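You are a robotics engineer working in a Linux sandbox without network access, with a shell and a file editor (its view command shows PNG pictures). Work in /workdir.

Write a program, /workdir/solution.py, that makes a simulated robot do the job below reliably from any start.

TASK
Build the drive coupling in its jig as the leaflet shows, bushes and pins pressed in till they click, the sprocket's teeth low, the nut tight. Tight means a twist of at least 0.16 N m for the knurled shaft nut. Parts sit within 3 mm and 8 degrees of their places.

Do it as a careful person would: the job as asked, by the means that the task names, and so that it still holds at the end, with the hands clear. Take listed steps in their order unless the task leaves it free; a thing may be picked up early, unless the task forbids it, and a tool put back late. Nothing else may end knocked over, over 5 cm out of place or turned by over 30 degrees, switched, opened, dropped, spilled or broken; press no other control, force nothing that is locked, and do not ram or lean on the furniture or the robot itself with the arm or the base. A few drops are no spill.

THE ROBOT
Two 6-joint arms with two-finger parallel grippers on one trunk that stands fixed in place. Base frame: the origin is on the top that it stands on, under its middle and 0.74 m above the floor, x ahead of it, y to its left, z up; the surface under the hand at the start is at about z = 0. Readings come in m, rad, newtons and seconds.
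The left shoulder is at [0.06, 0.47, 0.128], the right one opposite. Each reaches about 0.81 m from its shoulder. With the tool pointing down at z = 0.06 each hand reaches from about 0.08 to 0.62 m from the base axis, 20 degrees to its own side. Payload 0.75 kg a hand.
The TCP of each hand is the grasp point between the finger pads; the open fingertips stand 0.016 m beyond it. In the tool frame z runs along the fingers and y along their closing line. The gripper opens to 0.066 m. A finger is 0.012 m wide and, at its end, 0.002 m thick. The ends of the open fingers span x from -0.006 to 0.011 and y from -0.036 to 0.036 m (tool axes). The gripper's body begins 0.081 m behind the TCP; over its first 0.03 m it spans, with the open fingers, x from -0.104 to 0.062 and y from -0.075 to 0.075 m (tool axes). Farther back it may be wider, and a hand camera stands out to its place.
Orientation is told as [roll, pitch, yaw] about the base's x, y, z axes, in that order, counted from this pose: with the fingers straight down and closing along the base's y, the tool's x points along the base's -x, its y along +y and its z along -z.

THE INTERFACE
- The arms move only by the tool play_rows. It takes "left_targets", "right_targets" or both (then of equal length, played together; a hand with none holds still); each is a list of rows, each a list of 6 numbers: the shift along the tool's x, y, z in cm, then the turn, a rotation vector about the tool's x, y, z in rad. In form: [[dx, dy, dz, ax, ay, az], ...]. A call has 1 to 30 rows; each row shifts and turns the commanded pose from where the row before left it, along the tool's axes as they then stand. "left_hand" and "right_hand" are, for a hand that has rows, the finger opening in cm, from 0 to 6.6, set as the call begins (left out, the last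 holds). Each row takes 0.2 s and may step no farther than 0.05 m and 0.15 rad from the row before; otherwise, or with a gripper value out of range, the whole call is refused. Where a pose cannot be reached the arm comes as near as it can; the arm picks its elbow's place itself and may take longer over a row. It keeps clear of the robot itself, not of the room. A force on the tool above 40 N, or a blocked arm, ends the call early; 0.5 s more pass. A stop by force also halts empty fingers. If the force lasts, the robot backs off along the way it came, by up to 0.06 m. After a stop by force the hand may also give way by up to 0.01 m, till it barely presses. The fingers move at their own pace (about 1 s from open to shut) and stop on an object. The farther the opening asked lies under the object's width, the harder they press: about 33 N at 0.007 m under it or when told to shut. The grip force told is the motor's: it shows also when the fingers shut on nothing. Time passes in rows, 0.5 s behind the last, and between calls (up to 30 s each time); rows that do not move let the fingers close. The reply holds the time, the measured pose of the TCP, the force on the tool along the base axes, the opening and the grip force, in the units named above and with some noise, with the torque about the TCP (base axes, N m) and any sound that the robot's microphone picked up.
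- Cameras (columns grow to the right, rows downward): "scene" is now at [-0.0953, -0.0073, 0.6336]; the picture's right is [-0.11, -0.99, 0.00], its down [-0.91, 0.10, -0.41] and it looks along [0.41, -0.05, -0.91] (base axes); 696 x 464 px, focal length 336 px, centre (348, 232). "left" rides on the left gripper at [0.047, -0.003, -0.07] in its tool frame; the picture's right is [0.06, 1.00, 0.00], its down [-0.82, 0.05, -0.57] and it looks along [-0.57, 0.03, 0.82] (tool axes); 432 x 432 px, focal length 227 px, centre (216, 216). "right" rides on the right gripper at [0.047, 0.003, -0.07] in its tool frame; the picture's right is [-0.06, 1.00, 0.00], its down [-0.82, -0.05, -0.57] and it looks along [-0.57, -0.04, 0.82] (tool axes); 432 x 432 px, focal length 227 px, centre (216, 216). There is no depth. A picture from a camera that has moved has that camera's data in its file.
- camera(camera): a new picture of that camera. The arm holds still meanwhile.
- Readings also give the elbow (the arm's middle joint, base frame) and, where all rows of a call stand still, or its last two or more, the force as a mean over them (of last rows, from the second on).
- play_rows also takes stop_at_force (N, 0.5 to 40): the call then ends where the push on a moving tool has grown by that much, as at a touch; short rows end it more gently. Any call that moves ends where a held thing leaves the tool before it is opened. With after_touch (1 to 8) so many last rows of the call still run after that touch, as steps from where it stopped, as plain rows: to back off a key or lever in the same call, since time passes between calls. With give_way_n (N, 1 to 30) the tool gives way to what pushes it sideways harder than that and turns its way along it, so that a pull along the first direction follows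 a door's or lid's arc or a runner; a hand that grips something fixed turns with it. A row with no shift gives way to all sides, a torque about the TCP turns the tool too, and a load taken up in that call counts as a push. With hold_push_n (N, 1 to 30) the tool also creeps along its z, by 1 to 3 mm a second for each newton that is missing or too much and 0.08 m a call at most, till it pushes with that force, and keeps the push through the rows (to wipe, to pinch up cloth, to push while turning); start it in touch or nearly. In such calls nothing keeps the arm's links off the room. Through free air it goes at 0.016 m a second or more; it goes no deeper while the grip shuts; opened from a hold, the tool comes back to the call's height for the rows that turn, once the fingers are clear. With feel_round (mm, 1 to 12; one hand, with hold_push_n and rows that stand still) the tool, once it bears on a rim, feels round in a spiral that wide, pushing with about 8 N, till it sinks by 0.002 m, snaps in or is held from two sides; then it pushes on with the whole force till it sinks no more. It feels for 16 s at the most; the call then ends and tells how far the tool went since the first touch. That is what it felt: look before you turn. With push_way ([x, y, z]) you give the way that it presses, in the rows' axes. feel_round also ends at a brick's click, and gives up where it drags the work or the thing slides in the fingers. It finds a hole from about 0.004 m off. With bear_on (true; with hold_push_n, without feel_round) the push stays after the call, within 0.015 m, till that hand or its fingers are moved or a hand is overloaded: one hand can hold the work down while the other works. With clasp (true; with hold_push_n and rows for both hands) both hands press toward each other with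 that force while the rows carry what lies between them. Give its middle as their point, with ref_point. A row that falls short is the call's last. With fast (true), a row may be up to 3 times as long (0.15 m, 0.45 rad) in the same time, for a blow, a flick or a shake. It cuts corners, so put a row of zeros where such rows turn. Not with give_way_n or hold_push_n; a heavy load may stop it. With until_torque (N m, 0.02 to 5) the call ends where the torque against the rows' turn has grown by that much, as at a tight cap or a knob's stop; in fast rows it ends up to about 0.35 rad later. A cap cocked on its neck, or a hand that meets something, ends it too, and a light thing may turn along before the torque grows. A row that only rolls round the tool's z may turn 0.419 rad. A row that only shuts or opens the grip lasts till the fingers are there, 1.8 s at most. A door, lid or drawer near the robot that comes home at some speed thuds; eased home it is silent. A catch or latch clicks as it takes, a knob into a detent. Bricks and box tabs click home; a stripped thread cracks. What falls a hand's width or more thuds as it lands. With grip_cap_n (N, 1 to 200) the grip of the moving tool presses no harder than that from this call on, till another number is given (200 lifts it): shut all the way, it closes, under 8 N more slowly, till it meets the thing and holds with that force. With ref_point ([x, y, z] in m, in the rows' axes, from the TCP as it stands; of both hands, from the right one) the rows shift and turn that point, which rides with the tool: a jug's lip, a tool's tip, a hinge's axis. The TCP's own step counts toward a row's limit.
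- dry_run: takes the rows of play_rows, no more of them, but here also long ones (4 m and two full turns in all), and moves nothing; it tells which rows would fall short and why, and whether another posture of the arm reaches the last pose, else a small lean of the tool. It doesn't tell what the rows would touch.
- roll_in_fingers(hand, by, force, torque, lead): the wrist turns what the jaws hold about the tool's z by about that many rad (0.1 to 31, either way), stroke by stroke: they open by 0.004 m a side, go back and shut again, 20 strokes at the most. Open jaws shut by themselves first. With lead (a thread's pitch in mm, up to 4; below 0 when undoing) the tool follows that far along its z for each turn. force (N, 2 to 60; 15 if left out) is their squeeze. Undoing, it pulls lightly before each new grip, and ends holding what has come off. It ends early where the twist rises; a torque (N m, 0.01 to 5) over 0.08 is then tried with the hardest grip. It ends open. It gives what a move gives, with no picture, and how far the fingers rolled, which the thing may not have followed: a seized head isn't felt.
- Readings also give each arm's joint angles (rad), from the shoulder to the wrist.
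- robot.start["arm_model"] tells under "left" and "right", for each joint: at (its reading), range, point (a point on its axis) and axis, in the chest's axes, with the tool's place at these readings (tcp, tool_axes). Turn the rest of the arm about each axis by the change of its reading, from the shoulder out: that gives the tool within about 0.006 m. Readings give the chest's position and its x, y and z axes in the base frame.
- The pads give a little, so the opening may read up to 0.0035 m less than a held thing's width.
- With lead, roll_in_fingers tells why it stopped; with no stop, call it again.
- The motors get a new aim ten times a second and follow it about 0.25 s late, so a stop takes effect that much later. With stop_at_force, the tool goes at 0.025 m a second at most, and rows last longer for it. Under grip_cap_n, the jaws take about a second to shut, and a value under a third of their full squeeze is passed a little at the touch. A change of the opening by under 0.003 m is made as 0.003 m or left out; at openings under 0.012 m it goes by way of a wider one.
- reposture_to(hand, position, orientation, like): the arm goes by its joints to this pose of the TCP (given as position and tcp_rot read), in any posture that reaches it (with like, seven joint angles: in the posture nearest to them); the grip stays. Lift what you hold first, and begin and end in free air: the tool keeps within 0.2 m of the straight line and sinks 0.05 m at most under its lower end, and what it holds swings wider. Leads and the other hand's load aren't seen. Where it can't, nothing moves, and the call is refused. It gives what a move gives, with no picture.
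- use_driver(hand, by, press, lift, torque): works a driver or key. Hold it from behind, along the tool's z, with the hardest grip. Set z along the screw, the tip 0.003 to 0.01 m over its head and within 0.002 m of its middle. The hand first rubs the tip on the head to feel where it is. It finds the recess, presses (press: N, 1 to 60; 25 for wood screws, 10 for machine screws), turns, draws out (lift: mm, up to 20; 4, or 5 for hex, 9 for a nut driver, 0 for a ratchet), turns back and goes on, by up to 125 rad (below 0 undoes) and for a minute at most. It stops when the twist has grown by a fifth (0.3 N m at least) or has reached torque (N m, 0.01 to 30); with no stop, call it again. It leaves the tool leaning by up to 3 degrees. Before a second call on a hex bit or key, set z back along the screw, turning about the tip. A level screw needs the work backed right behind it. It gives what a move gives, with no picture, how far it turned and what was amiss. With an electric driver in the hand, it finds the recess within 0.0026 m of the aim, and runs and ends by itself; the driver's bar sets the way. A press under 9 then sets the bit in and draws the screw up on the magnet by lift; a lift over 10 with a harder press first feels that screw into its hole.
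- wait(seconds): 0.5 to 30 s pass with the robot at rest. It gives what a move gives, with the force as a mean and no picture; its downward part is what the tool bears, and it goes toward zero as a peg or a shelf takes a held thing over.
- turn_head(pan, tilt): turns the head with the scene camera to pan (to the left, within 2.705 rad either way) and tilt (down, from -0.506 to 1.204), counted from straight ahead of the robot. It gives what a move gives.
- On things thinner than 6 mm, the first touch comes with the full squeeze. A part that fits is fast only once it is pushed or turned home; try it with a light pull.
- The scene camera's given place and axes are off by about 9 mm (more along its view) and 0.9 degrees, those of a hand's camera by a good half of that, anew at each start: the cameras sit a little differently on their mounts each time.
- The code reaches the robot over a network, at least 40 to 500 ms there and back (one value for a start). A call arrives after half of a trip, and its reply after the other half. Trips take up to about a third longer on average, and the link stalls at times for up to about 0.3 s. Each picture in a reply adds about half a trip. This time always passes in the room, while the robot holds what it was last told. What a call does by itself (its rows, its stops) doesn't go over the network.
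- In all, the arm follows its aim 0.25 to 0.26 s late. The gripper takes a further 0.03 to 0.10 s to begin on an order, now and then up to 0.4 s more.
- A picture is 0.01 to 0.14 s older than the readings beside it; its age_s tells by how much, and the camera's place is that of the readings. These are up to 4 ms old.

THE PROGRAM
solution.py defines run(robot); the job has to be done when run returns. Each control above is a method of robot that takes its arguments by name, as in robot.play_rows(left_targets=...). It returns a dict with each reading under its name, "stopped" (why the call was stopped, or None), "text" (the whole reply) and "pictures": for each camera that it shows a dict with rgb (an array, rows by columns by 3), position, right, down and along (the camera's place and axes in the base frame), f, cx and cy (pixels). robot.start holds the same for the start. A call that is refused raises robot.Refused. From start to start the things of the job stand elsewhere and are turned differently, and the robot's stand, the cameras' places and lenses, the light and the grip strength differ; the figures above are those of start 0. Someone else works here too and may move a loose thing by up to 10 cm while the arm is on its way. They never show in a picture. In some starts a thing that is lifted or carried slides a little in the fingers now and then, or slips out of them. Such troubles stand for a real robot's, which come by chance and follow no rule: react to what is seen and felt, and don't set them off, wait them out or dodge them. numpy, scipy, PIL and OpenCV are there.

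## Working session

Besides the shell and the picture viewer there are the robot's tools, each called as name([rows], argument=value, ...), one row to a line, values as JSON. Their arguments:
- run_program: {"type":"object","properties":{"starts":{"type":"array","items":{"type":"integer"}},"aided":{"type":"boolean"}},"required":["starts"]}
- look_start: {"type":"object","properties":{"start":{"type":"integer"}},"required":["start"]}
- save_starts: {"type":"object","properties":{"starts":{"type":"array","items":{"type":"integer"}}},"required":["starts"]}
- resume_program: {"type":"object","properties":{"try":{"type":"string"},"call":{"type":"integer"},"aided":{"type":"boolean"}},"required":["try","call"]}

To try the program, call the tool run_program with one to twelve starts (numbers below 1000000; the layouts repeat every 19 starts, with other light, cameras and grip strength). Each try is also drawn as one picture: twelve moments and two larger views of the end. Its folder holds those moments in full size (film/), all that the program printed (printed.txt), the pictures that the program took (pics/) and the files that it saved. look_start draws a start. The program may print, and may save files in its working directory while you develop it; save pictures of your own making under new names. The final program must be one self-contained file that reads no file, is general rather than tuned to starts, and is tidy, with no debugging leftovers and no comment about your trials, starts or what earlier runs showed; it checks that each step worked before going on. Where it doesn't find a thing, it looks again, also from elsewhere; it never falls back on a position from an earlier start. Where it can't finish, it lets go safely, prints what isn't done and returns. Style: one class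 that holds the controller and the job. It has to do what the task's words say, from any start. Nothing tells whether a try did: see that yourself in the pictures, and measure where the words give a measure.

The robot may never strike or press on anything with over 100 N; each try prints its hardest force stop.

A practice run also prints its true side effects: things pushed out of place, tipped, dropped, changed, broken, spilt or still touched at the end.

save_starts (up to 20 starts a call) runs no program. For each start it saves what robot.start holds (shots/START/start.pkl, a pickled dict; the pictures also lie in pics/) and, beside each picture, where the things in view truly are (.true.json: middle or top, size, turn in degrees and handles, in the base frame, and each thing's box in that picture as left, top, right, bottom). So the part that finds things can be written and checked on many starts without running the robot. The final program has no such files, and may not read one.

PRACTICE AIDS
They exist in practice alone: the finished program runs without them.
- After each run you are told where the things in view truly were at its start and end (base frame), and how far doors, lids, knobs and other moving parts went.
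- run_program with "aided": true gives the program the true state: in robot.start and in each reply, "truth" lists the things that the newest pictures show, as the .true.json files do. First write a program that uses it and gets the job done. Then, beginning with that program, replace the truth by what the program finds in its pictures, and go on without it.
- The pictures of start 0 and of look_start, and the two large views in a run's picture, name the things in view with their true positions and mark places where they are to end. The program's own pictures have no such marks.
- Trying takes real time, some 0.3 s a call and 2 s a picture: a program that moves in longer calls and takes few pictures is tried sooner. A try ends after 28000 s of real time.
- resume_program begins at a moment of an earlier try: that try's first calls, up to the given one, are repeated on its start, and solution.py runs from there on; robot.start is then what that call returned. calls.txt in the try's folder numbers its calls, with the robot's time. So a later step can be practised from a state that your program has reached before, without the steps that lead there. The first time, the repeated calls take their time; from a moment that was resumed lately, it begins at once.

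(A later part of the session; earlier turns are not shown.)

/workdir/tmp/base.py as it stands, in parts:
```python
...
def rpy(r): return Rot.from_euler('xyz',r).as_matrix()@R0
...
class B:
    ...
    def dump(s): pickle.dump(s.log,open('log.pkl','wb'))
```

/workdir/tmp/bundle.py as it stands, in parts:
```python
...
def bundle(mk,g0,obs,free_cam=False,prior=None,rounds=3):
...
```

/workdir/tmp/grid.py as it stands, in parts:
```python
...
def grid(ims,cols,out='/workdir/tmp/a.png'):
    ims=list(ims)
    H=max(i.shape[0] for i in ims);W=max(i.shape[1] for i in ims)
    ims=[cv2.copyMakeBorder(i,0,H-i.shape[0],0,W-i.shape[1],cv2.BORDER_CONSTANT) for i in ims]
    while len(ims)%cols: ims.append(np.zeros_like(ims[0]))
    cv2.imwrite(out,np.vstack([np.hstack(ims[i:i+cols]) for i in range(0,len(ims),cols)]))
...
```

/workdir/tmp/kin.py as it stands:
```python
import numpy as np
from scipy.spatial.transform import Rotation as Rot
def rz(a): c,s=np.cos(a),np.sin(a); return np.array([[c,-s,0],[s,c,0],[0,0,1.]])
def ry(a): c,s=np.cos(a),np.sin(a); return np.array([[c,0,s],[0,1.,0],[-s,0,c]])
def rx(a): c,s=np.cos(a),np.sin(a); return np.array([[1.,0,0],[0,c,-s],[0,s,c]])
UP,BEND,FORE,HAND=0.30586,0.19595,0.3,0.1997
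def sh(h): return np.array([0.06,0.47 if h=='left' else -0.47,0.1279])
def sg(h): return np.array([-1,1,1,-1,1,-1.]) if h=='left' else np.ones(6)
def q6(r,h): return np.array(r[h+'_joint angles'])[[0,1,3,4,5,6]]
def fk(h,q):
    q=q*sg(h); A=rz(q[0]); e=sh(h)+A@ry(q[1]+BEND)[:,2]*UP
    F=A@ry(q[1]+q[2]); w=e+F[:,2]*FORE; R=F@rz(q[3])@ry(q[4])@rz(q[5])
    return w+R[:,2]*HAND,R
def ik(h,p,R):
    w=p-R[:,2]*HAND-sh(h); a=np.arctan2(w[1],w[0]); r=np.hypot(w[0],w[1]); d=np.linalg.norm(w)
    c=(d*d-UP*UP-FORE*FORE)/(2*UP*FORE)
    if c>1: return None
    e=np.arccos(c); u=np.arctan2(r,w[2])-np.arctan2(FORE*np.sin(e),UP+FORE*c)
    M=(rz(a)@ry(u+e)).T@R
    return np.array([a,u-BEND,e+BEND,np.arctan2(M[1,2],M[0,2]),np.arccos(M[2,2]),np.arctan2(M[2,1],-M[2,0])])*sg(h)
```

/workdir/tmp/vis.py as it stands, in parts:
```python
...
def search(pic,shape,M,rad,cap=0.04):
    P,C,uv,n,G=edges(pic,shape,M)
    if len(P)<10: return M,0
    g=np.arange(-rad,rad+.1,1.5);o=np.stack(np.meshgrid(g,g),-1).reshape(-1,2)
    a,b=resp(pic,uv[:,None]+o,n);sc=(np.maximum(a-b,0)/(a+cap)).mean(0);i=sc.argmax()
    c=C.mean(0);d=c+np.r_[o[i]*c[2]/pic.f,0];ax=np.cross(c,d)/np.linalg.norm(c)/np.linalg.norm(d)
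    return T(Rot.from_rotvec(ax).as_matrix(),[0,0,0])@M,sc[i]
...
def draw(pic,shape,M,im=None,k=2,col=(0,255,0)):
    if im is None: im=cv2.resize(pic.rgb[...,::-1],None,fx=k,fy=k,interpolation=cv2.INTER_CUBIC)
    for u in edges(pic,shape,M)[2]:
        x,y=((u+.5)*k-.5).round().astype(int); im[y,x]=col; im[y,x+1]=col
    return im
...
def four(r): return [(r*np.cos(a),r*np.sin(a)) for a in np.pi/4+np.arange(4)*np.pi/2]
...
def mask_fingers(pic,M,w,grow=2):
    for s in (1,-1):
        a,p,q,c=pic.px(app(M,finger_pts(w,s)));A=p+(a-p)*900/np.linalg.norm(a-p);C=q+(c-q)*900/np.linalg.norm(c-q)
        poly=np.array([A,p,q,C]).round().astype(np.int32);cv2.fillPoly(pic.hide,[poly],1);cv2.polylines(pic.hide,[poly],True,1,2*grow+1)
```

View /workdir/tmp/a.png

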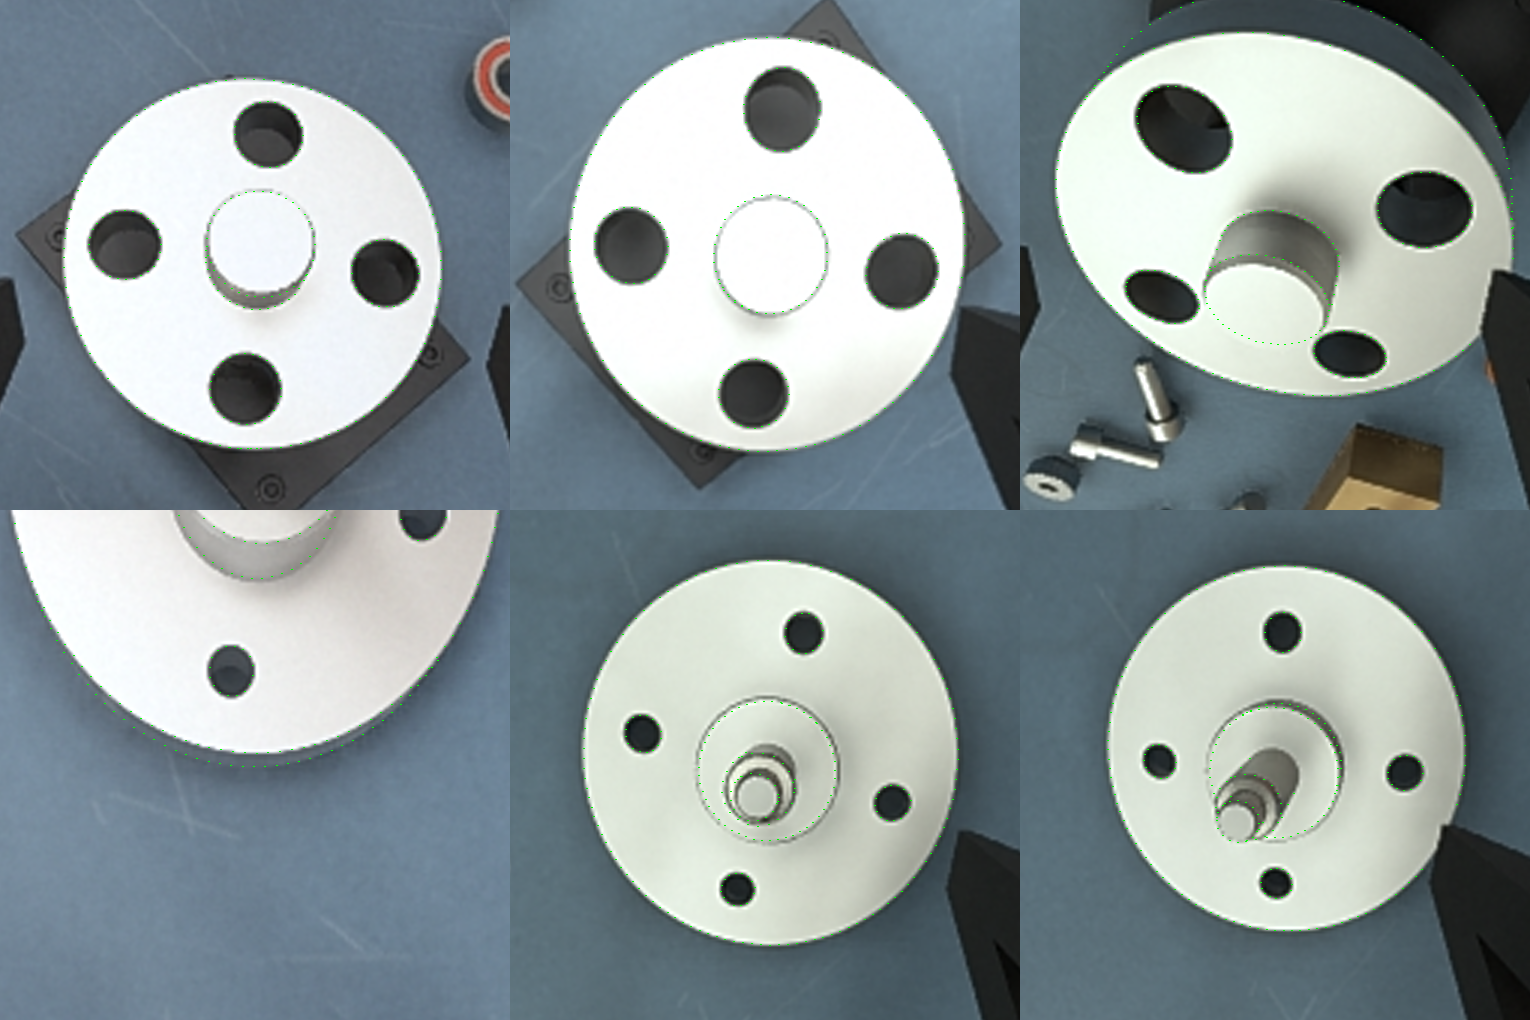

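```bash
cd /workdir; cat > tmp/t7.py <<'E'
import pickle,sys,numpy as np
sys.path.insert(0,'/workdir/tmp')
from kin import *; from base import rpy; from vis import *
from scipy.optimize import least_squares
np.set_printoptions(precision=2,suppress=True,linewidth=200)
D=pickle.load(open('tmp/cal1.pkl','rb'))
def ex(v): return T(Rot.from_rotvec(v[3:6]/57.3).as_matrix(),v[:3]/1e3)
def torque(h,q):
    def U(q):
        qq=q*sg(h);A=rz(qq[0]);e=A@ry(qq[1]+BEND)[:,2]*UP;F=A@ry(qq[1]+qq[2]);w=e+F[:,2]*FORE;R=F@rz(qq[3])@ry(qq[4])@rz(qq[5])
        return -9.81*(0.8*0.65*e[2]+0.75*(e+F[:,2]*.17)[2]+0.7*(w+R@[-.005,0,.08])[2])
    return np.array([(U(q+1e-4*e)-U(q-1e-4*e))/2e-4 for e in np.eye(6)])
for n in (0,2,4):
 for hand in ('left','right'):
  S=[d for d in D if d[1]==n and d[2]==hand];pre=[]
  for key,_,h,r,X,W,k,M in S:
    p,R=np.array(r[h+'_position']),rpy(r[h+'_tcp_rot']);q=ik(h,p,R)
    row=np.array(k[h+'_targets'][-1]);R1=R@Rot.from_rotvec(-row[3:]).as_matrix();q1=ik(h,p-R1@row[:3]/100,R1)
    M=M.copy();M[:3,3]*=38/37.78
    pre.append((key,q,torque(h,q),np.clip((q-q1)/.004,-1,1),inv(X)@M,W))
  for mode in ('j','js','jsb','jsg'):
    def res(x):
        out=[]
        for key,q,t,dr,M,W in pre:
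            dq=x[:6]/57.3+('s' in mode)*x[20:26]*t/57.3+('b' in mode)*x[26:32]*dr/57.3+('g' in mode)*x[26:32]*np.tanh(t/.05)/57.3
            E=T(*fk(hand,q+dq)[::-1])@ex(x[6:12])@M
            o=x[12:16] if key=='low' else x[16:20]
            out.append(np.r_[(E[:3,3]-W[:3,3])*1e3-o[:3],(Rot.from_matrix(E[:3,:3]@W[:3,:3].T).as_rotvec()*57.3-[0,0,o[3]])*2])
        return np.array(out)
    pw=np.r_[[.05]*6,[.5]*3,[1]*3,[3,3,1,2],[1.5,1.5,.5,1],[.2]*12]
    s=least_squares(lambda x:np.r_[res(x).ravel(),x*pw],np.zeros(32));x=s.x
    print(n,hand,mode,'rms',res(x).std(0)/[1,1,1,2,2,2],'off',x[:6],'mnt',x[6:12],'sag',x[[21,22,23,24]],'bl',x[26:] if len(mode)>2 else '')
E
python3 tmp/t7.py
```

```text
0 left j rms [0.63 0.64 0.79 0.61 0.79 0.13] off [-0.74 -0.84  0.67  3.24 -1.5   3.09] mnt [ 1.49  0.53 -0.42  0.31 -0.35 -0.01] sag [0. 0. 0. 0.] bl 
0 left js rms [0.55 0.56 0.65 0.63 0.78 0.09] off [-0.73 -1.42  0.97  3.25 -1.67  3.05] mnt [ 1.63  0.58 -1.11  0.28 -0.35 -0.01] sag [ 0.08 -0.02 -0.3  -1.16] bl 
0 left jsb rms [0.53 0.48 0.63 0.63 0.76 0.11] off [-0.73 -1.35  1.09  3.26 -1.65  3.04] mnt [ 1.7   0.56 -1.07  0.29 -0.32 -0.01] sag [ 0.06 -0.07 -0.13 -0.7 ] bl [ 0.01  0.02 -0.01  0.08  0.06 -0.02]
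0 left jsg rms [0.47 0.56 0.65 0.63 0.78 0.09] off [-0.73 -1.36  0.75  3.24 -1.67  3.05] mnt [ 1.68  0.56 -1.06  0.29 -0.33 -0.01] sag [ 0.08  0.03  0.23 -0.97] bl [-0.   -0.08  0.05 -0.11 -0.03 -1.09]
0 right j rms [0.51 0.44 0.5  0.37 0.54 0.17] off [-0.49  0.08 -0.52 -0.19  2.04 -1.51] mnt [-0.07  1.02  1.66  0.29  0.32 -0.  ] sag [0. 0. 0. 0.] bl 
0 right js rms [0.37 0.33 0.53 0.39 0.45 0.12] off [-0.47  0.7   0.52 -0.29  2.11 -1.55] mnt [ 0.25  0.63 -0.54  0.17  0.33 -0.  ] sag [-0.03 -0.4  -1.45  0.16] bl 
0 right jsb rms [0.38 0.29 0.45 0.39 0.44 0.11] off [-0.47  0.96 -0.24 -0.27  2.1  -1.59] mnt [ 0.3   0.49 -0.81  0.17  0.32 -0.  ] sag [-0.07 -0.18 -1.3   0.07] bl [-0.02  0.05  0.02  0.03  0.    0.05]
0 right jsg rms [0.42 0.35 0.51 0.38 0.44 0.12] off [-0.47  0.67  0.22 -0.3   2.11 -1.55] mnt [ 0.3   0.7  -0.58  0.15  0.34 -0.  ] sag [-0.04 -0.31 -0.98  0.55] bl [-0.    0.04  0.01 -0.1  -0.05  0.23]
2 left j rms [0.8  0.79 0.57 0.34 0.38 0.14] off [-1.26  0.32 -0.61  1.09  2.08 -1.53] mnt [0.82 0.79 0.43 0.33 0.33 0.  ] sag [0. 0. 0. 0.] bl 
2 left js rms [0.79 0.71 0.48 0.37 0.34 0.12] off [-1.26  0.52 -3.03  1.11  1.85 -1.6 ] mnt [ 0.8   0.81 -0.22  0.29  0.31  0.  ] sag [-0.03  0.82 -1.33 -0.4 ] bl 
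2 left jsb rms [0.77 0.57 0.45 0.33 0.33 0.1 ] off [-1.24  0.43 -2.34  1.11  1.84 -1.59] mnt [ 0.87  1.01 -0.43  0.31  0.29  0.  ] sag [-0.    0.59 -0.67 -0.55] bl [-0.06 -0.    0.06  0.1   0.03  0.07]
2 left jsg rms [0.8  0.72 0.44 0.36 0.33 0.12] off [-1.26  0.48 -2.41  1.1   1.93 -1.58] mnt [ 0.79  0.9  -0.09  0.28  0.29  0.  ] sag [-0.03  0.65 -0.41 -1.4 ] bl [-0.    0.03 -0.15 -0.13  0.18  0.66]
2 right j rms [0.43 0.52 0.32 0.21 0.36 0.23] off [-1.13 -0.2   0.59  1.55  1.2  -5.24] mnt [ 1.64  0.34  0.24  0.35 -0.71 -0.01] sag [0. 0. 0. 0.] bl 
2 right js rms [0.42 0.41 0.33 0.21 0.33 0.19] off [-1.08 -0.32  0.94  1.42  1.33 -5.17] mnt [ 1.66  0.66 -0.86  0.11 -0.7  -0.01] sag [ 0.04 -0.14 -1.03 -0.05] bl 
2 right jsb rms [0.35 0.33 0.37 0.2  0.31 0.17] off [-1.08 -0.43  0.34  1.45  1.34 -5.12] mnt [ 1.55  0.56 -0.62  0.15 -0.7  -0.01] sag [ 0.05  0.04 -0.37 -0.04] bl [0.02 0.02 0.07 0.14 0.09 0.09]
2 right jsg rms [0.41 0.32 0.33 0.22 0.33 0.21] off [-1.08 -0.33  0.84  1.43  1.07 -5.16] mnt [ 1.52  0.58 -0.72  0.16 -0.73 -0.01] sag [ 0.04 -0.12 -1.32 -1.07] bl [ 0.   -0.02  0.05  0.08  0.39 -1.  ]
4 left j rms [0.32 0.29 0.29 0.2  0.37 0.08] off [-0.92 -0.36  0.2   1.92  0.49  0.72] mnt [ 0.96 -0.04  0.82  0.15  0.19 -0.  ] sag [0. 0. 0. 0.] bl 
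4 left js rms [0.31 0.27 0.28 0.19 0.36 0.08] off [-0.93 -0.2   0.42  1.94  0.51  0.71] mnt [ 1.07  0.09 -0.05  0.23  0.23 -0.  ] sag [-0.01 -0.08 -0.61 -0.16] bl 
4 left jsb rms [0.27 0.17 0.27 0.19 0.34 0.09] off [-0.93 -0.26  0.54  1.93  0.51  0.73] mnt [ 1.06  0.12  0.09  0.21  0.24 -0.  ] sag [ 0.   -0.12 -0.33  0.17] bl [ 0.02 -0.    0.02  0.1   0.03  0.02]
4 left jsg rms [0.3  0.27 0.29 0.19 0.36 0.08] off [-0.93 -0.19  0.41  1.94  0.5   0.72] mnt [ 1.06  0.11 -0.06  0.22  0.23 -0.  ] sag [-0.01 -0.09 -0.87 -0.12] bl [ 0.   -0.01  0.03  0.04 -0.    0.32]
4 right j rms [0.17 0.19 0.24 0.07 0.19 0.11] off [-0.04 -0.18  0.05  0.45 -0.18  1.34] mnt [ 1.14  0.7   0.25  0.21 -0.08  0.  ] sag [0. 0. 0. 0.] bl 
4 right js rms [0.18 0.17 0.12 0.09 0.18 0.09] off [-0.04 -0.49  0.29  0.45 -0.28  1.35] mnt [ 1.16  0.69 -0.26  0.21 -0.02  0.  ] sag [ 0.04 -0.03 -0.42 -0.46] bl 
4 right jsb rms [0.15 0.13 0.12 0.1  0.16 0.07] off [-0.03 -0.45  0.98  0.45 -0.3   1.38] mnt [ 1.1   0.67 -0.12  0.23 -0.01  0.  ] sag [ 0.03 -0.23 -0.28 -0.36] bl [0.02 0.02 0.04 0.07 0.04 0.08]
4 right jsg rms [0.18 0.17 0.12 0.09 0.18 0.09] off [-0.04 -0.47  0.08  0.45 -0.15  1.35] mnt [ 1.16  0.7  -0.25  0.21 -0.02  0.  ] sag [ 0.04  0.03 -0.32 -0.38] bl [ 0.   -0.03  0.01 -0.02 -0.14  0.15]
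```

```bash
cd /workdir; cat > tmp/t8.py <<'E'
import pickle,sys,numpy as np
sys.path.insert(0,'/workdir/tmp')
from kin import *; from base import rpy; from vis import *
np.set_printoptions(precision=2,suppress=True,linewidth=200)
exec(open('tmp/t7.py').read().split('def torque')[1].split('for n in')[0].join(['def torque','']))
for n in (0,2,4):
  L=pickle.load(open(f'/workdir/runs/007_start{n}/log.pkl','rb'))
  for h in ('left','right'):
    X=[];prev=None
    for l in L:
        if l[0]=='play_rows' and h+'_targets' in l[1] and abs(np.array(l[1][h+'_targets'])).max()>0:
            r=l[2];q=ik(h,np.array(r[h+'_position']),rpy(r[h+'_tcp_rot']));p,R=l[3][h];qc=ik(h,p,R)
            row=np.array(l[1][h+'_targets'][-1]);R1=R@Rot.from_rotvec(-row[3:]).as_matrix();v=qc-ik(h,p-R1@row[:3]/100,R1)
            if abs(q-qc).max()<.1: X.append((q-qc,v*len(l[1][h+'_targets']),torque(h,q),v))
    X=np.array(X);s=''
    for j in range(6):
        k=abs(X[:,1,j])>.05;A=np.c_[np.ones(k.sum()),np.sign(X[k,1,j]),X[k,2,j]*(j in(1,2,3,4)),X[k,3,j]*10]
        c=np.linalg.solve(A.T@A+np.diag([1e-3,1e-6,1e-3,.01]),A.T@X[k,0,j]*1e3);s+=f' | {c.round(1)} {np.std(A@c-X[k,0,j]*1e3):.1f}'
    print(n,h[0],s)
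print(X[:,2].mean(0),X[:,2].std(0))
E
python3 tmp/t8.py
```

```text
0 l  | [ 1.1 -4.9  0.   3. ] 1.8 | [ -0.3 -11.9   3.   -3.7] 3.4 | [ 17.  -10.   -2.8  -4.4] 3.9 | [-1.4 -1.2 13.3 -6.9] 1.6 | [ 1.1 -1.1  9.8 -5.7] 3.1 | [ 0.6 -5.8  0.  -3.1] 2.8
0 r  | [-0.6 -3.3  0.   0.7] 1.7 | [ -1.4 -12.6   2.8   0.7] 2.9 | [-9.3 -5.   6.5 -5.3] 3.9 | [ 1.3 -2.4 34.1 -1.7] 2.0 | [  0.1   2.4   1.6 -11.3] 2.9 | [-0.9 -6.3  0.  -0.8] 3.4
2 l  | [ 0.3 -3.8  0.  -2.9] 2.9 | [ 3.  -5.   1.7 -8.3] 3.1 | [-21.9  -9.5  10.4  -4.1] 3.1 | [-1.3 -0.2 17.  -8.6] 1.5 | [-1.3 -2.3 -1.6 -4.1] 2.9 | [ 0.7 -6.7  0.  -0.7] 2.7
2 r  | [ 0.2 -4.7  0.   1.9] 1.3 | [ 11.2 -13.8   0.9  -0.5] 5.5 | [ 11.2 -12.    0.3  -1.3] 7.8 | [-0.7 -2.1  8.8 -4.8] 2.4 | [-4.1 -6.6 32.7 -0.4] 3.5 | [-0.7 -0.9  0.  -5.3] 3.6
4 l  | [-0.4 -2.6  0.  -1.6] 1.9 | [ -0.9 -14.5   3.    1.1] 5.8 | [-47.   -9.4  17.4  -1.3] 11.1 | [-1.3 -3.6 10.2 -2.9] 1.7 | [-0.1 -5.8 -6.2  0.3] 6.6 | [ 0.6 -7.5  0.   0. ] 2.6
4 r  | [ 0.2 -2.9  0.   0.9] 1.5 | [ -2.  -12.5   3.3  -2.6] 3.8 | [-24.8  -9.8  10.5  -1.9] 3.3 | [-1.  -3.5 18.7 -0.8] 2.1 | [ 2.  -1.6 -6.2 -3.3] 3.5 | [ 0.6 -6.   0.  -2.5] 3.5
[ 0.    7.23  3.37  0.02  0.1  -0.  ] [0.   1.44 0.15 0.14 0.09 0.  ]
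```

```bash
cd /workdir; cat > tmp/t9.py <<'E'
import pickle,sys,numpy as np
sys.path.insert(0,'/workdir/tmp')
from kin import *; from base import rpy; from vis import *; from grid import *; from bundle import *
np.set_printoptions(precision=2,suppress=True,linewidth=200)
mk=lambda rr,rh,rs,zs,rs2,th,rb: mm([(rr,-th,0,0,0,'t'),(rs,0,zs,0,0,'t'),(rs2,0,zs-2,0,0,'sb'),(rb,-th,-1,0,0,'sb')],[(rh,0,x,y) for x,y in four(38)])
g=[54.9,10.1,14.6,14.8,14.8,18,54.9];LOW=mk(*g)
mu=lambda rr,rh,rb,zb,rs,zs,rt,zt,th: mm([(rr,-th,0,0,0,'t'),(rb,0,zb,0,0,'tsb'),(rs,zb,zs,0,0,'ts'),(rt,zs,zt,0,0,'ts'),(55,-th,-1,0,0,'sb')],[(rh,0,x,y) for x,y in four(38)])
gu=[54.9,5.2,19,13,7.6,53,4.8,66,10];UP_=mu(*gu)
obs={'low':[],'up':[]};meta={'low':[],'up':[]};ims=[]
D=pickle.load(open('tmp/cal1.pkl','rb'));pics={}
for n in (0,2,4):
    for l in pickle.load(open(f'/workdir/runs/007_start{n}/log.pkl','rb')):
        if l[0]=='camera' and l[5] in('low','up'): pics[n,l[4]['time']]=l[2]['pictures'][l[1]['camera']]
for key,n,h,r,X,W,k,M in D:
    pic=Pic(pics[n,r['time']]);mask_fingers(pic,X,r[h+'_gripper_width']);M=M.copy();M[:3,3]*=38/37.78
    obs[key].append((pic,M));meta[key].append((n,h,r,X,W,k))
L=pickle.load(open(f'/workdir/runs/004_start0/log.pkl','rb'))
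ex=[]
for nm in ('up','up2'):
    im=cv2.imread(f'runs/004_start0/{nm}.png')[...,::-1]
    p=[l[2]['pictures']['left'] for l in L if l[0]=='camera' and 'left' in l[2]['pictures'] and (l[2]['pictures']['left']['rgb']==im).all()][0]
    pic=Pic(p);M,s=search(pic,UP_,inv(pic.T)@T(np.eye(3),[.386,.205,.01]),45);M,q,_=fit(pic,UP_,M,spans=(10,8,6,5,4,3,2,2));print(q);ex+=[(pic,M)]*2
gu,Mu=bundle(mu,gu,obs['up']+ex,False,rounds=4)
g,Ms=bundle(mk,g,obs['low'][::3],False,rounds=2)
out=[]
for key,sh in (('low',mm([(54.9,-18,0,0,0,'t'),(14.7,0,14.8,0,0,'t')],[(10.1,0,x,y) for x,y in four(38)])),('up',mu(*gu))):
    for (pic,M),m in zip(obs[key],meta[key]):
        M,q,inf=fit(pic,sh,M,spans=(3,2,2,1.5,1.5));out.append((key,*m,M,inf['cov']))
pickle.dump(out,open('tmp/cal2.pkl','wb'))
def cr(pic,sh,M):
    c=pic.px(M[:3,3]+M[:3,2]*.02).astype(int);c=np.clip(c,90,342);return draw(pic,sh,M,k=4)[4*(c[1]-85):4*(c[1]+85),4*(c[0]-85):4*(c[0]+85)]
grid([cr(ex[i][0],mu(*gu),Mu[i]) for i in (-1,-3)],2)
E
python3 tmp/t9.py
cat > tmp/t10.py <<'E'
import pickle,sys,numpy as np
sys.path.insert(0,'/workdir/tmp')
from kin import *; from base import rpy; from vis import *
from scipy.optimize import least_squares
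np.set_printoptions(precision=2,suppress=True,linewidth=200)
exec(open('tmp/t7.py').read().split('def torque')[1].split('for n in')[0].join(['def torque','']))
D=pickle.load(open('tmp/cal2.pkl','rb'))
def ex(v): return T(Rot.from_rotvec(v[3:6]/57.3).as_matrix(),v[:3]/1e3)
rng=np.random.default_rng(0)
for n in (0,2,4):
 for hand in ('left','right'):
  pre=[]
  for key,_,h,r,X,W,k,M,cov in [d for d in D if d[1]==n and d[2]==hand]:
    q=ik(h,np.array(r[h+'_position']),rpy(r[h+'_tcp_rot']));W=W.copy()
    if key=='up': W[2,3]=0.011
    pre.append((key,q,torque(h,q),inv(X)@M,W,np.linalg.inv(np.linalg.cholesky(cov+np.diag([3e-4]*3+[2e-3]*3)**2))))
  def res(x,S,raw=False):
        out=[]
        for key,q,t,M,W,Wt in S:
            E=T(*fk(hand,q+x[:6]/57.3+np.r_[0,x[15],x[16],x[17],x[17],0]*t/57.3)[::-1])@ex(x[6:12])@M
            d=inv(W@ex(np.r_[x[12:14],0,0,0,x[14]]*(key=='low')))@E;e=np.r_[d[:3,3],Rot.from_matrix(d[:3,:3]).as_rotvec()]
            out.append(e*[1e3,1e3,1e3,57.3,57.3,57.3] if raw else Wt@e)
        return np.array(out)
  pw=1/np.r_[1,1,1,3,3,3,[.7]*3,[.5]*3,[20,20,3],.1,.15,.6];x0=np.zeros(18);x0[6:12]=[1.1,.6,0,.2,0,0]
  low=[p for p in pre if p[0]=='low'];up=[p for p in pre if p[0]=='up']
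  for m in (3,5,14):
    o=[];u=[]
    for k in range(4 if m<14 else 1):
        S=[low[i] for i in rng.permutation(len(low))[:m]]
        x=least_squares(lambda x:np.r_[res(x,S).ravel(),(x-x0)*pw],x0).x
        o.append(res(x,low,1));u.append(res(x,up,1) if up else np.zeros((1,6)))
    print(n,hand,m,'low',np.sqrt((np.vstack(o)**2).mean(0)),'up',np.vstack(u).mean(0),np.vstack(u).std(0), x[6:12] if m==14 else '',x[15:] if m==14 else '')
E
python3 tmp/t10.py
```

```text
0.7943794085096088
0.8064714251843138
[55.04, 5.23, 19.06, 13.24, 7.91, 53.11, 4.76, 65.98, 10.76] [0.0, 0.0, 0.0, 0.0] mad 0.163
[55.06, 5.22, 19.06, 13.52, 7.97, 53.18, 4.72, 66.07, 10.83] [0.0, 0.0, 0.0, 0.0] mad 0.152
[55.06, 5.22, 19.06, 13.67, 7.98, 53.22, 4.71, 66.13, 10.85] [0.0, 0.0, 0.0, 0.0] mad 0.15
[55.06, 5.22, 19.07, 13.78, 7.98, 53.2, 4.7, 66.11, 10.86] [0.0, 0.0, 0.0, 0.0] mad 0.149
[54.94, 10.13, 14.54, 14.8, 14.83, 17.92, 54.9] [0.0, 0.0, 0.0, 0.0] mad 0.158
[54.94, 10.14, 14.48, 14.77, 14.83, 17.92, 54.91] [0.0, 0.0, 0.0, 0.0] mad 0.156
0 left 3 low [0.74 0.61 0.55 0.36 0.58 0.25] up [-1.69  6.14  4.16 -0.25  0.65  1.45] [1.12 1.42 0.93 1.02 1.02 0.21]  
0 left 5 low [0.36 0.49 0.63 0.28 0.49 0.11] up [-1.38  6.54  3.55 -0.21  0.65  1.32] [0.76 0.6  0.74 0.94 1.03 0.18]  
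0 left 14 low [0.3  0.28 0.41 0.21 0.52 0.09] up [-1.89  6.77  3.59 -0.16  0.67  1.31] [0.37 0.35 0.57 0.94 1.01 0.06] [ 0.89  0.36 -0.09  0.29 -0.13 -0.09] [-0.01  0.06 -0.62]
0 right 3 low [0.95 0.73 0.74 0.57 0.48 0.15] up [0. 0. 0. 0. 0. 0.] [0. 0. 0. 0. 0. 0.]  
0 right 5 low [0.56 0.57 0.54 0.36 0.43 0.12] up [0. 0. 0. 0. 0. 0.] [0. 0. 0. 0. 0. 0.]  
0 right 14 low [0.28 0.24 0.38 0.34 0.51 0.11] up [0. 0. 0. 0. 0. 0.] [0. 0. 0. 0. 0. 0.] [ 0.64  0.44  0.57  0.02  0.08 -0.04] [ 0.01 -0.06 -0.29]
2 left 3 low [0.66 0.45 0.47 0.38 0.29 0.16] up [-6.05  6.25  1.77  0.46  0.11 -0.36] [1.14 1.69 0.5  0.37 0.32 0.24]  
2 left 5 low [0.54 0.44 0.56 0.38 0.29 0.14] up [-7.11  7.52  1.14  0.36  0.24 -0.24] [1.42 2.   1.03 0.36 0.29 0.27]  
2 left 14 low [0.42 0.29 0.39 0.38 0.28 0.12] up [-6.66  7.13  1.25  0.26  0.08 -0.13] [0.73 0.51 0.37 0.36 0.25 0.11] [ 1.14  0.04 -0.45  0.42  0.17  0.04] [ 0.04  0.07 -0.43]
2 right 3 low [0.55 1.15 0.71 0.45 0.5  0.44] up [0. 0. 0. 0. 0. 0.] [0. 0. 0. 0. 0. 0.]  
2 right 5 low [0.57 0.56 0.34 0.47 0.31 0.21] up [0. 0. 0. 0. 0. 0.] [0. 0. 0. 0. 0. 0.]  
2 right 14 low [0.45 0.45 0.31 0.4  0.3  0.17] up [0. 0. 0. 0. 0. 0.] [0. 0. 0. 0. 0. 0.] [ 1.67  0.35 -0.2   0.02 -0.77 -0.13] [ 0.05 -0.01 -0.51]
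4 left 3 low [0.55 0.53 0.48 0.28 0.43 0.11] up [ 4.59  4.66  1.72  0.07  0.07 -0.5 ] [0.77 1.24 0.64 0.23 0.35 0.31]  
4 left 5 low [0.33 0.33 0.36 0.27 0.44 0.07] up [ 4.94  3.21  1.91 -0.17  0.06 -0.75] [0.48 0.66 0.31 0.23 0.34 0.14]  
4 left 14 low [0.28 0.27 0.3  0.27 0.41 0.06] up [ 4.87  3.78  1.95 -0.1   0.07 -0.51] [0.26 0.43 0.2  0.19 0.27 0.1 ] [ 1.04  0.26 -0.34  0.29  0.23 -0.01] [ 0.02 -0.05 -0.31]
4 right 3 low [0.34 0.43 0.55 0.12 0.21 0.16] up [0. 0. 0. 0. 0. 0.] [0. 0. 0. 0. 0. 0.]  
4 right 5 low [0.24 0.24 0.16 0.11 0.2  0.12] up [0. 0. 0. 0. 0. 0.] [0. 0. 0. 0. 0. 0.]  
4 right 14 low [0.18 0.17 0.15 0.08 0.2  0.09] up [0. 0. 0. 0. 0. 0.] [0. 0. 0. 0. 0. 0.] [ 1.09  0.66 -0.08  0.17  0.03  0.04] [ 0.03  0.   -0.39]
```

View /workdir/tmp/a.png

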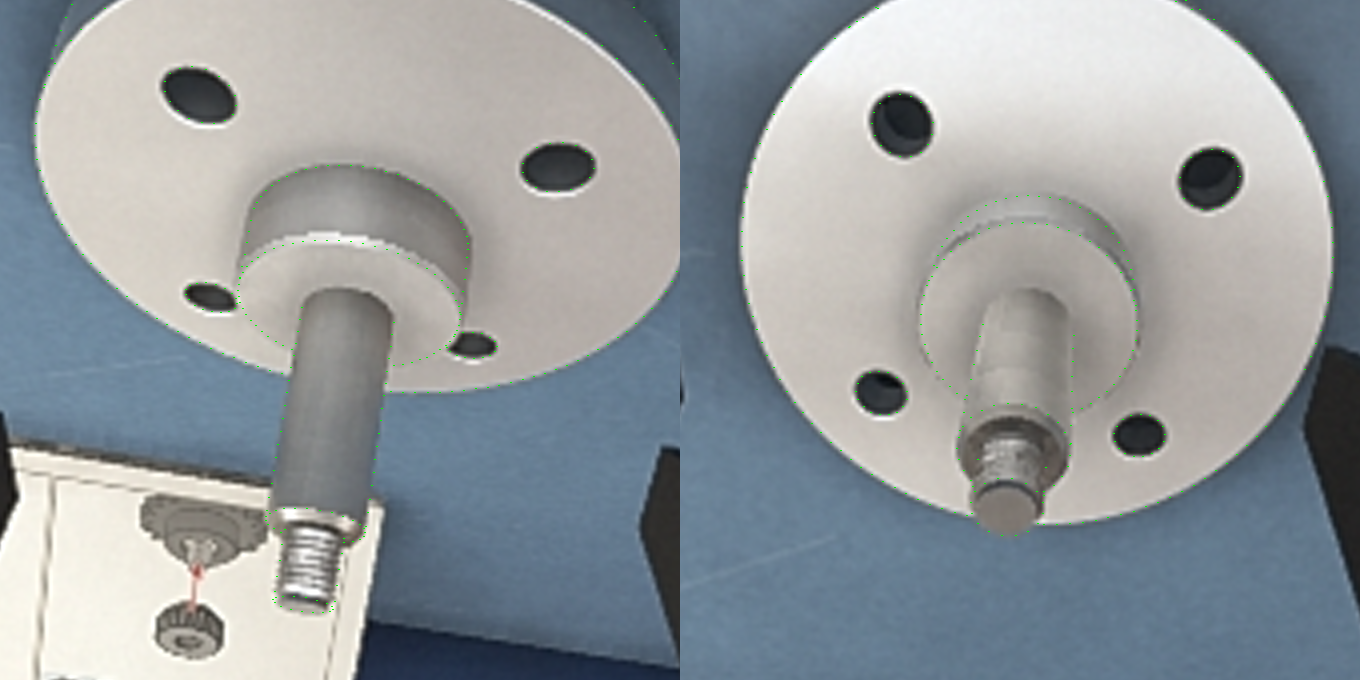

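save_starts(starts=[19,20,21,22,23,24,25,26,27,28,29,30,31,32,33,34,35,36,37])

```text
shots/19: start.pkl, pics/000_scene.true.json, pics/000_right.true.json, pics/000_left.true.json
shots/20: start.pkl, pics/000_scene.true.json, pics/000_right.true.json, pics/000_left.true.json
shots/21: start.pkl, pics/000_scene.true.json, pics/000_right.true.json, pics/000_left.true.json
shots/22: start.pkl, pics/000_scene.true.json, pics/000_right.true.json, pics/000_left.true.json
shots/23: start.pkl, pics/000_scene.true.json, pics/000_right.true.json, pics/000_left.true.json
shots/24: start.pkl, pics/000_scene.true.json, pics/000_right.true.json, pics/000_left.true.json
shots/25: start.pkl, pics/000_scene.true.json, pics/000_right.true.json, pics/000_left.true.json
shots/26: start.pkl, pics/000_scene.true.json, pics/000_right.true.json, pics/000_left.true.json
shots/27: start.pkl, pics/000_scene.true.json, pics/000_right.true.json, pics/000_left.true.json
shots/28: start.pkl, pics/000_scene.true.json, pics/000_right.true.json, pics/000_left.true.json
shots/29: start.pkl, pics/000_scene.true.json, pics/000_right.true.json, pics/000_left.true.json
shots/30: start.pkl, pics/000_scene.true.json, pics/000_right.true.json, pics/000_left.true.json
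shots/31: start.pkl, pics/000_scene.true.json, pics/000_right.true.json, pics/000_left.true.json
shots/32: start.pkl, pics/000_scene.true.json, pics/000_right.true.json, pics/000_left.true.json
shots/33: start.pkl, pics/000_scene.true.json, pics/000_right.true.json, pics/000_left.true.json
shots/34: start.pkl, pics/000_scene.true.json, pics/000_right.true.json, pics/000_left.true.json
shots/35: start.pkl, pics/000_scene.true.json, pics/000_right.true.json, pics/000_left.true.json
shots/36: start.pkl, pics/000_scene.true.json, pics/000_right.true.json, pics/000_left.true.json
shots/37: start.pkl, pics/000_scene.true.json, pics/000_right.true.json, pics/000_left.true.json
```

```bash
cd /workdir; cat > tmp/t11.py <<'E'
import pickle,sys,json,numpy as np
sys.path.insert(0,'/workdir/tmp')
from vis import *; from grid import *
np.set_printoptions(precision=2,suppress=True,linewidth=200)
rows=[]
for n in (0,3,4,9,10,11,12,17,2,16,5):
    d=pickle.load(open(f'shots/{n}/start.pkl','rb'));rgb=d['pictures']['scene']['rgb']
    th=json.load(open(f'shots/{n}/pics/000_scene.true.json'))['things'];row=[]
    f=rgb.astype(np.float32);w=(f[...,0]-f[...,2])/(f[...,0]+f[...,2]+10)
    k=w<-.1;tb=np.median(f[k],0);print(n,tb,np.percentile(w[k],[5,50,95]))
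    for nm,m in (('ring',1),('bearing',1),('collar',1),('sprocket',1),('nut',1),('bush',4),('pin',4)):
        for t in ([t for t in th if t['name'].split()[-1]==nm]+[None]*4)[:m]:
            if t is None: row.append(np.zeros((108,108,3),np.uint8));continue
            b=t['box'];x,y=(b[0]+b[2])//2,(b[1]+b[3])//2
            row.append(up(rgb[y-18:y+18,x-18:x+18,::-1],3))
    rows+=row
grid(rows,13)
E
python3 tmp/t11.py
```

```text
0 [118. 134. 147.] [-0.19 -0.11 -0.1 ]
3 [ 88. 103. 117.] [-0.16 -0.13 -0.11]
4 [ 92. 107. 124.] [-0.16 -0.14 -0.12]
9 [113. 130. 143.] [-0.13 -0.11 -0.1 ]Traceback (most recent call last):
  File "/workdir/tmp/t11.py", line 14, in <module>
    b=t['box'];x,y=(b[0]+b[2])//2,(b[1]+b[3])//2
      ~^^^^^^^
KeyError: 'box'
```

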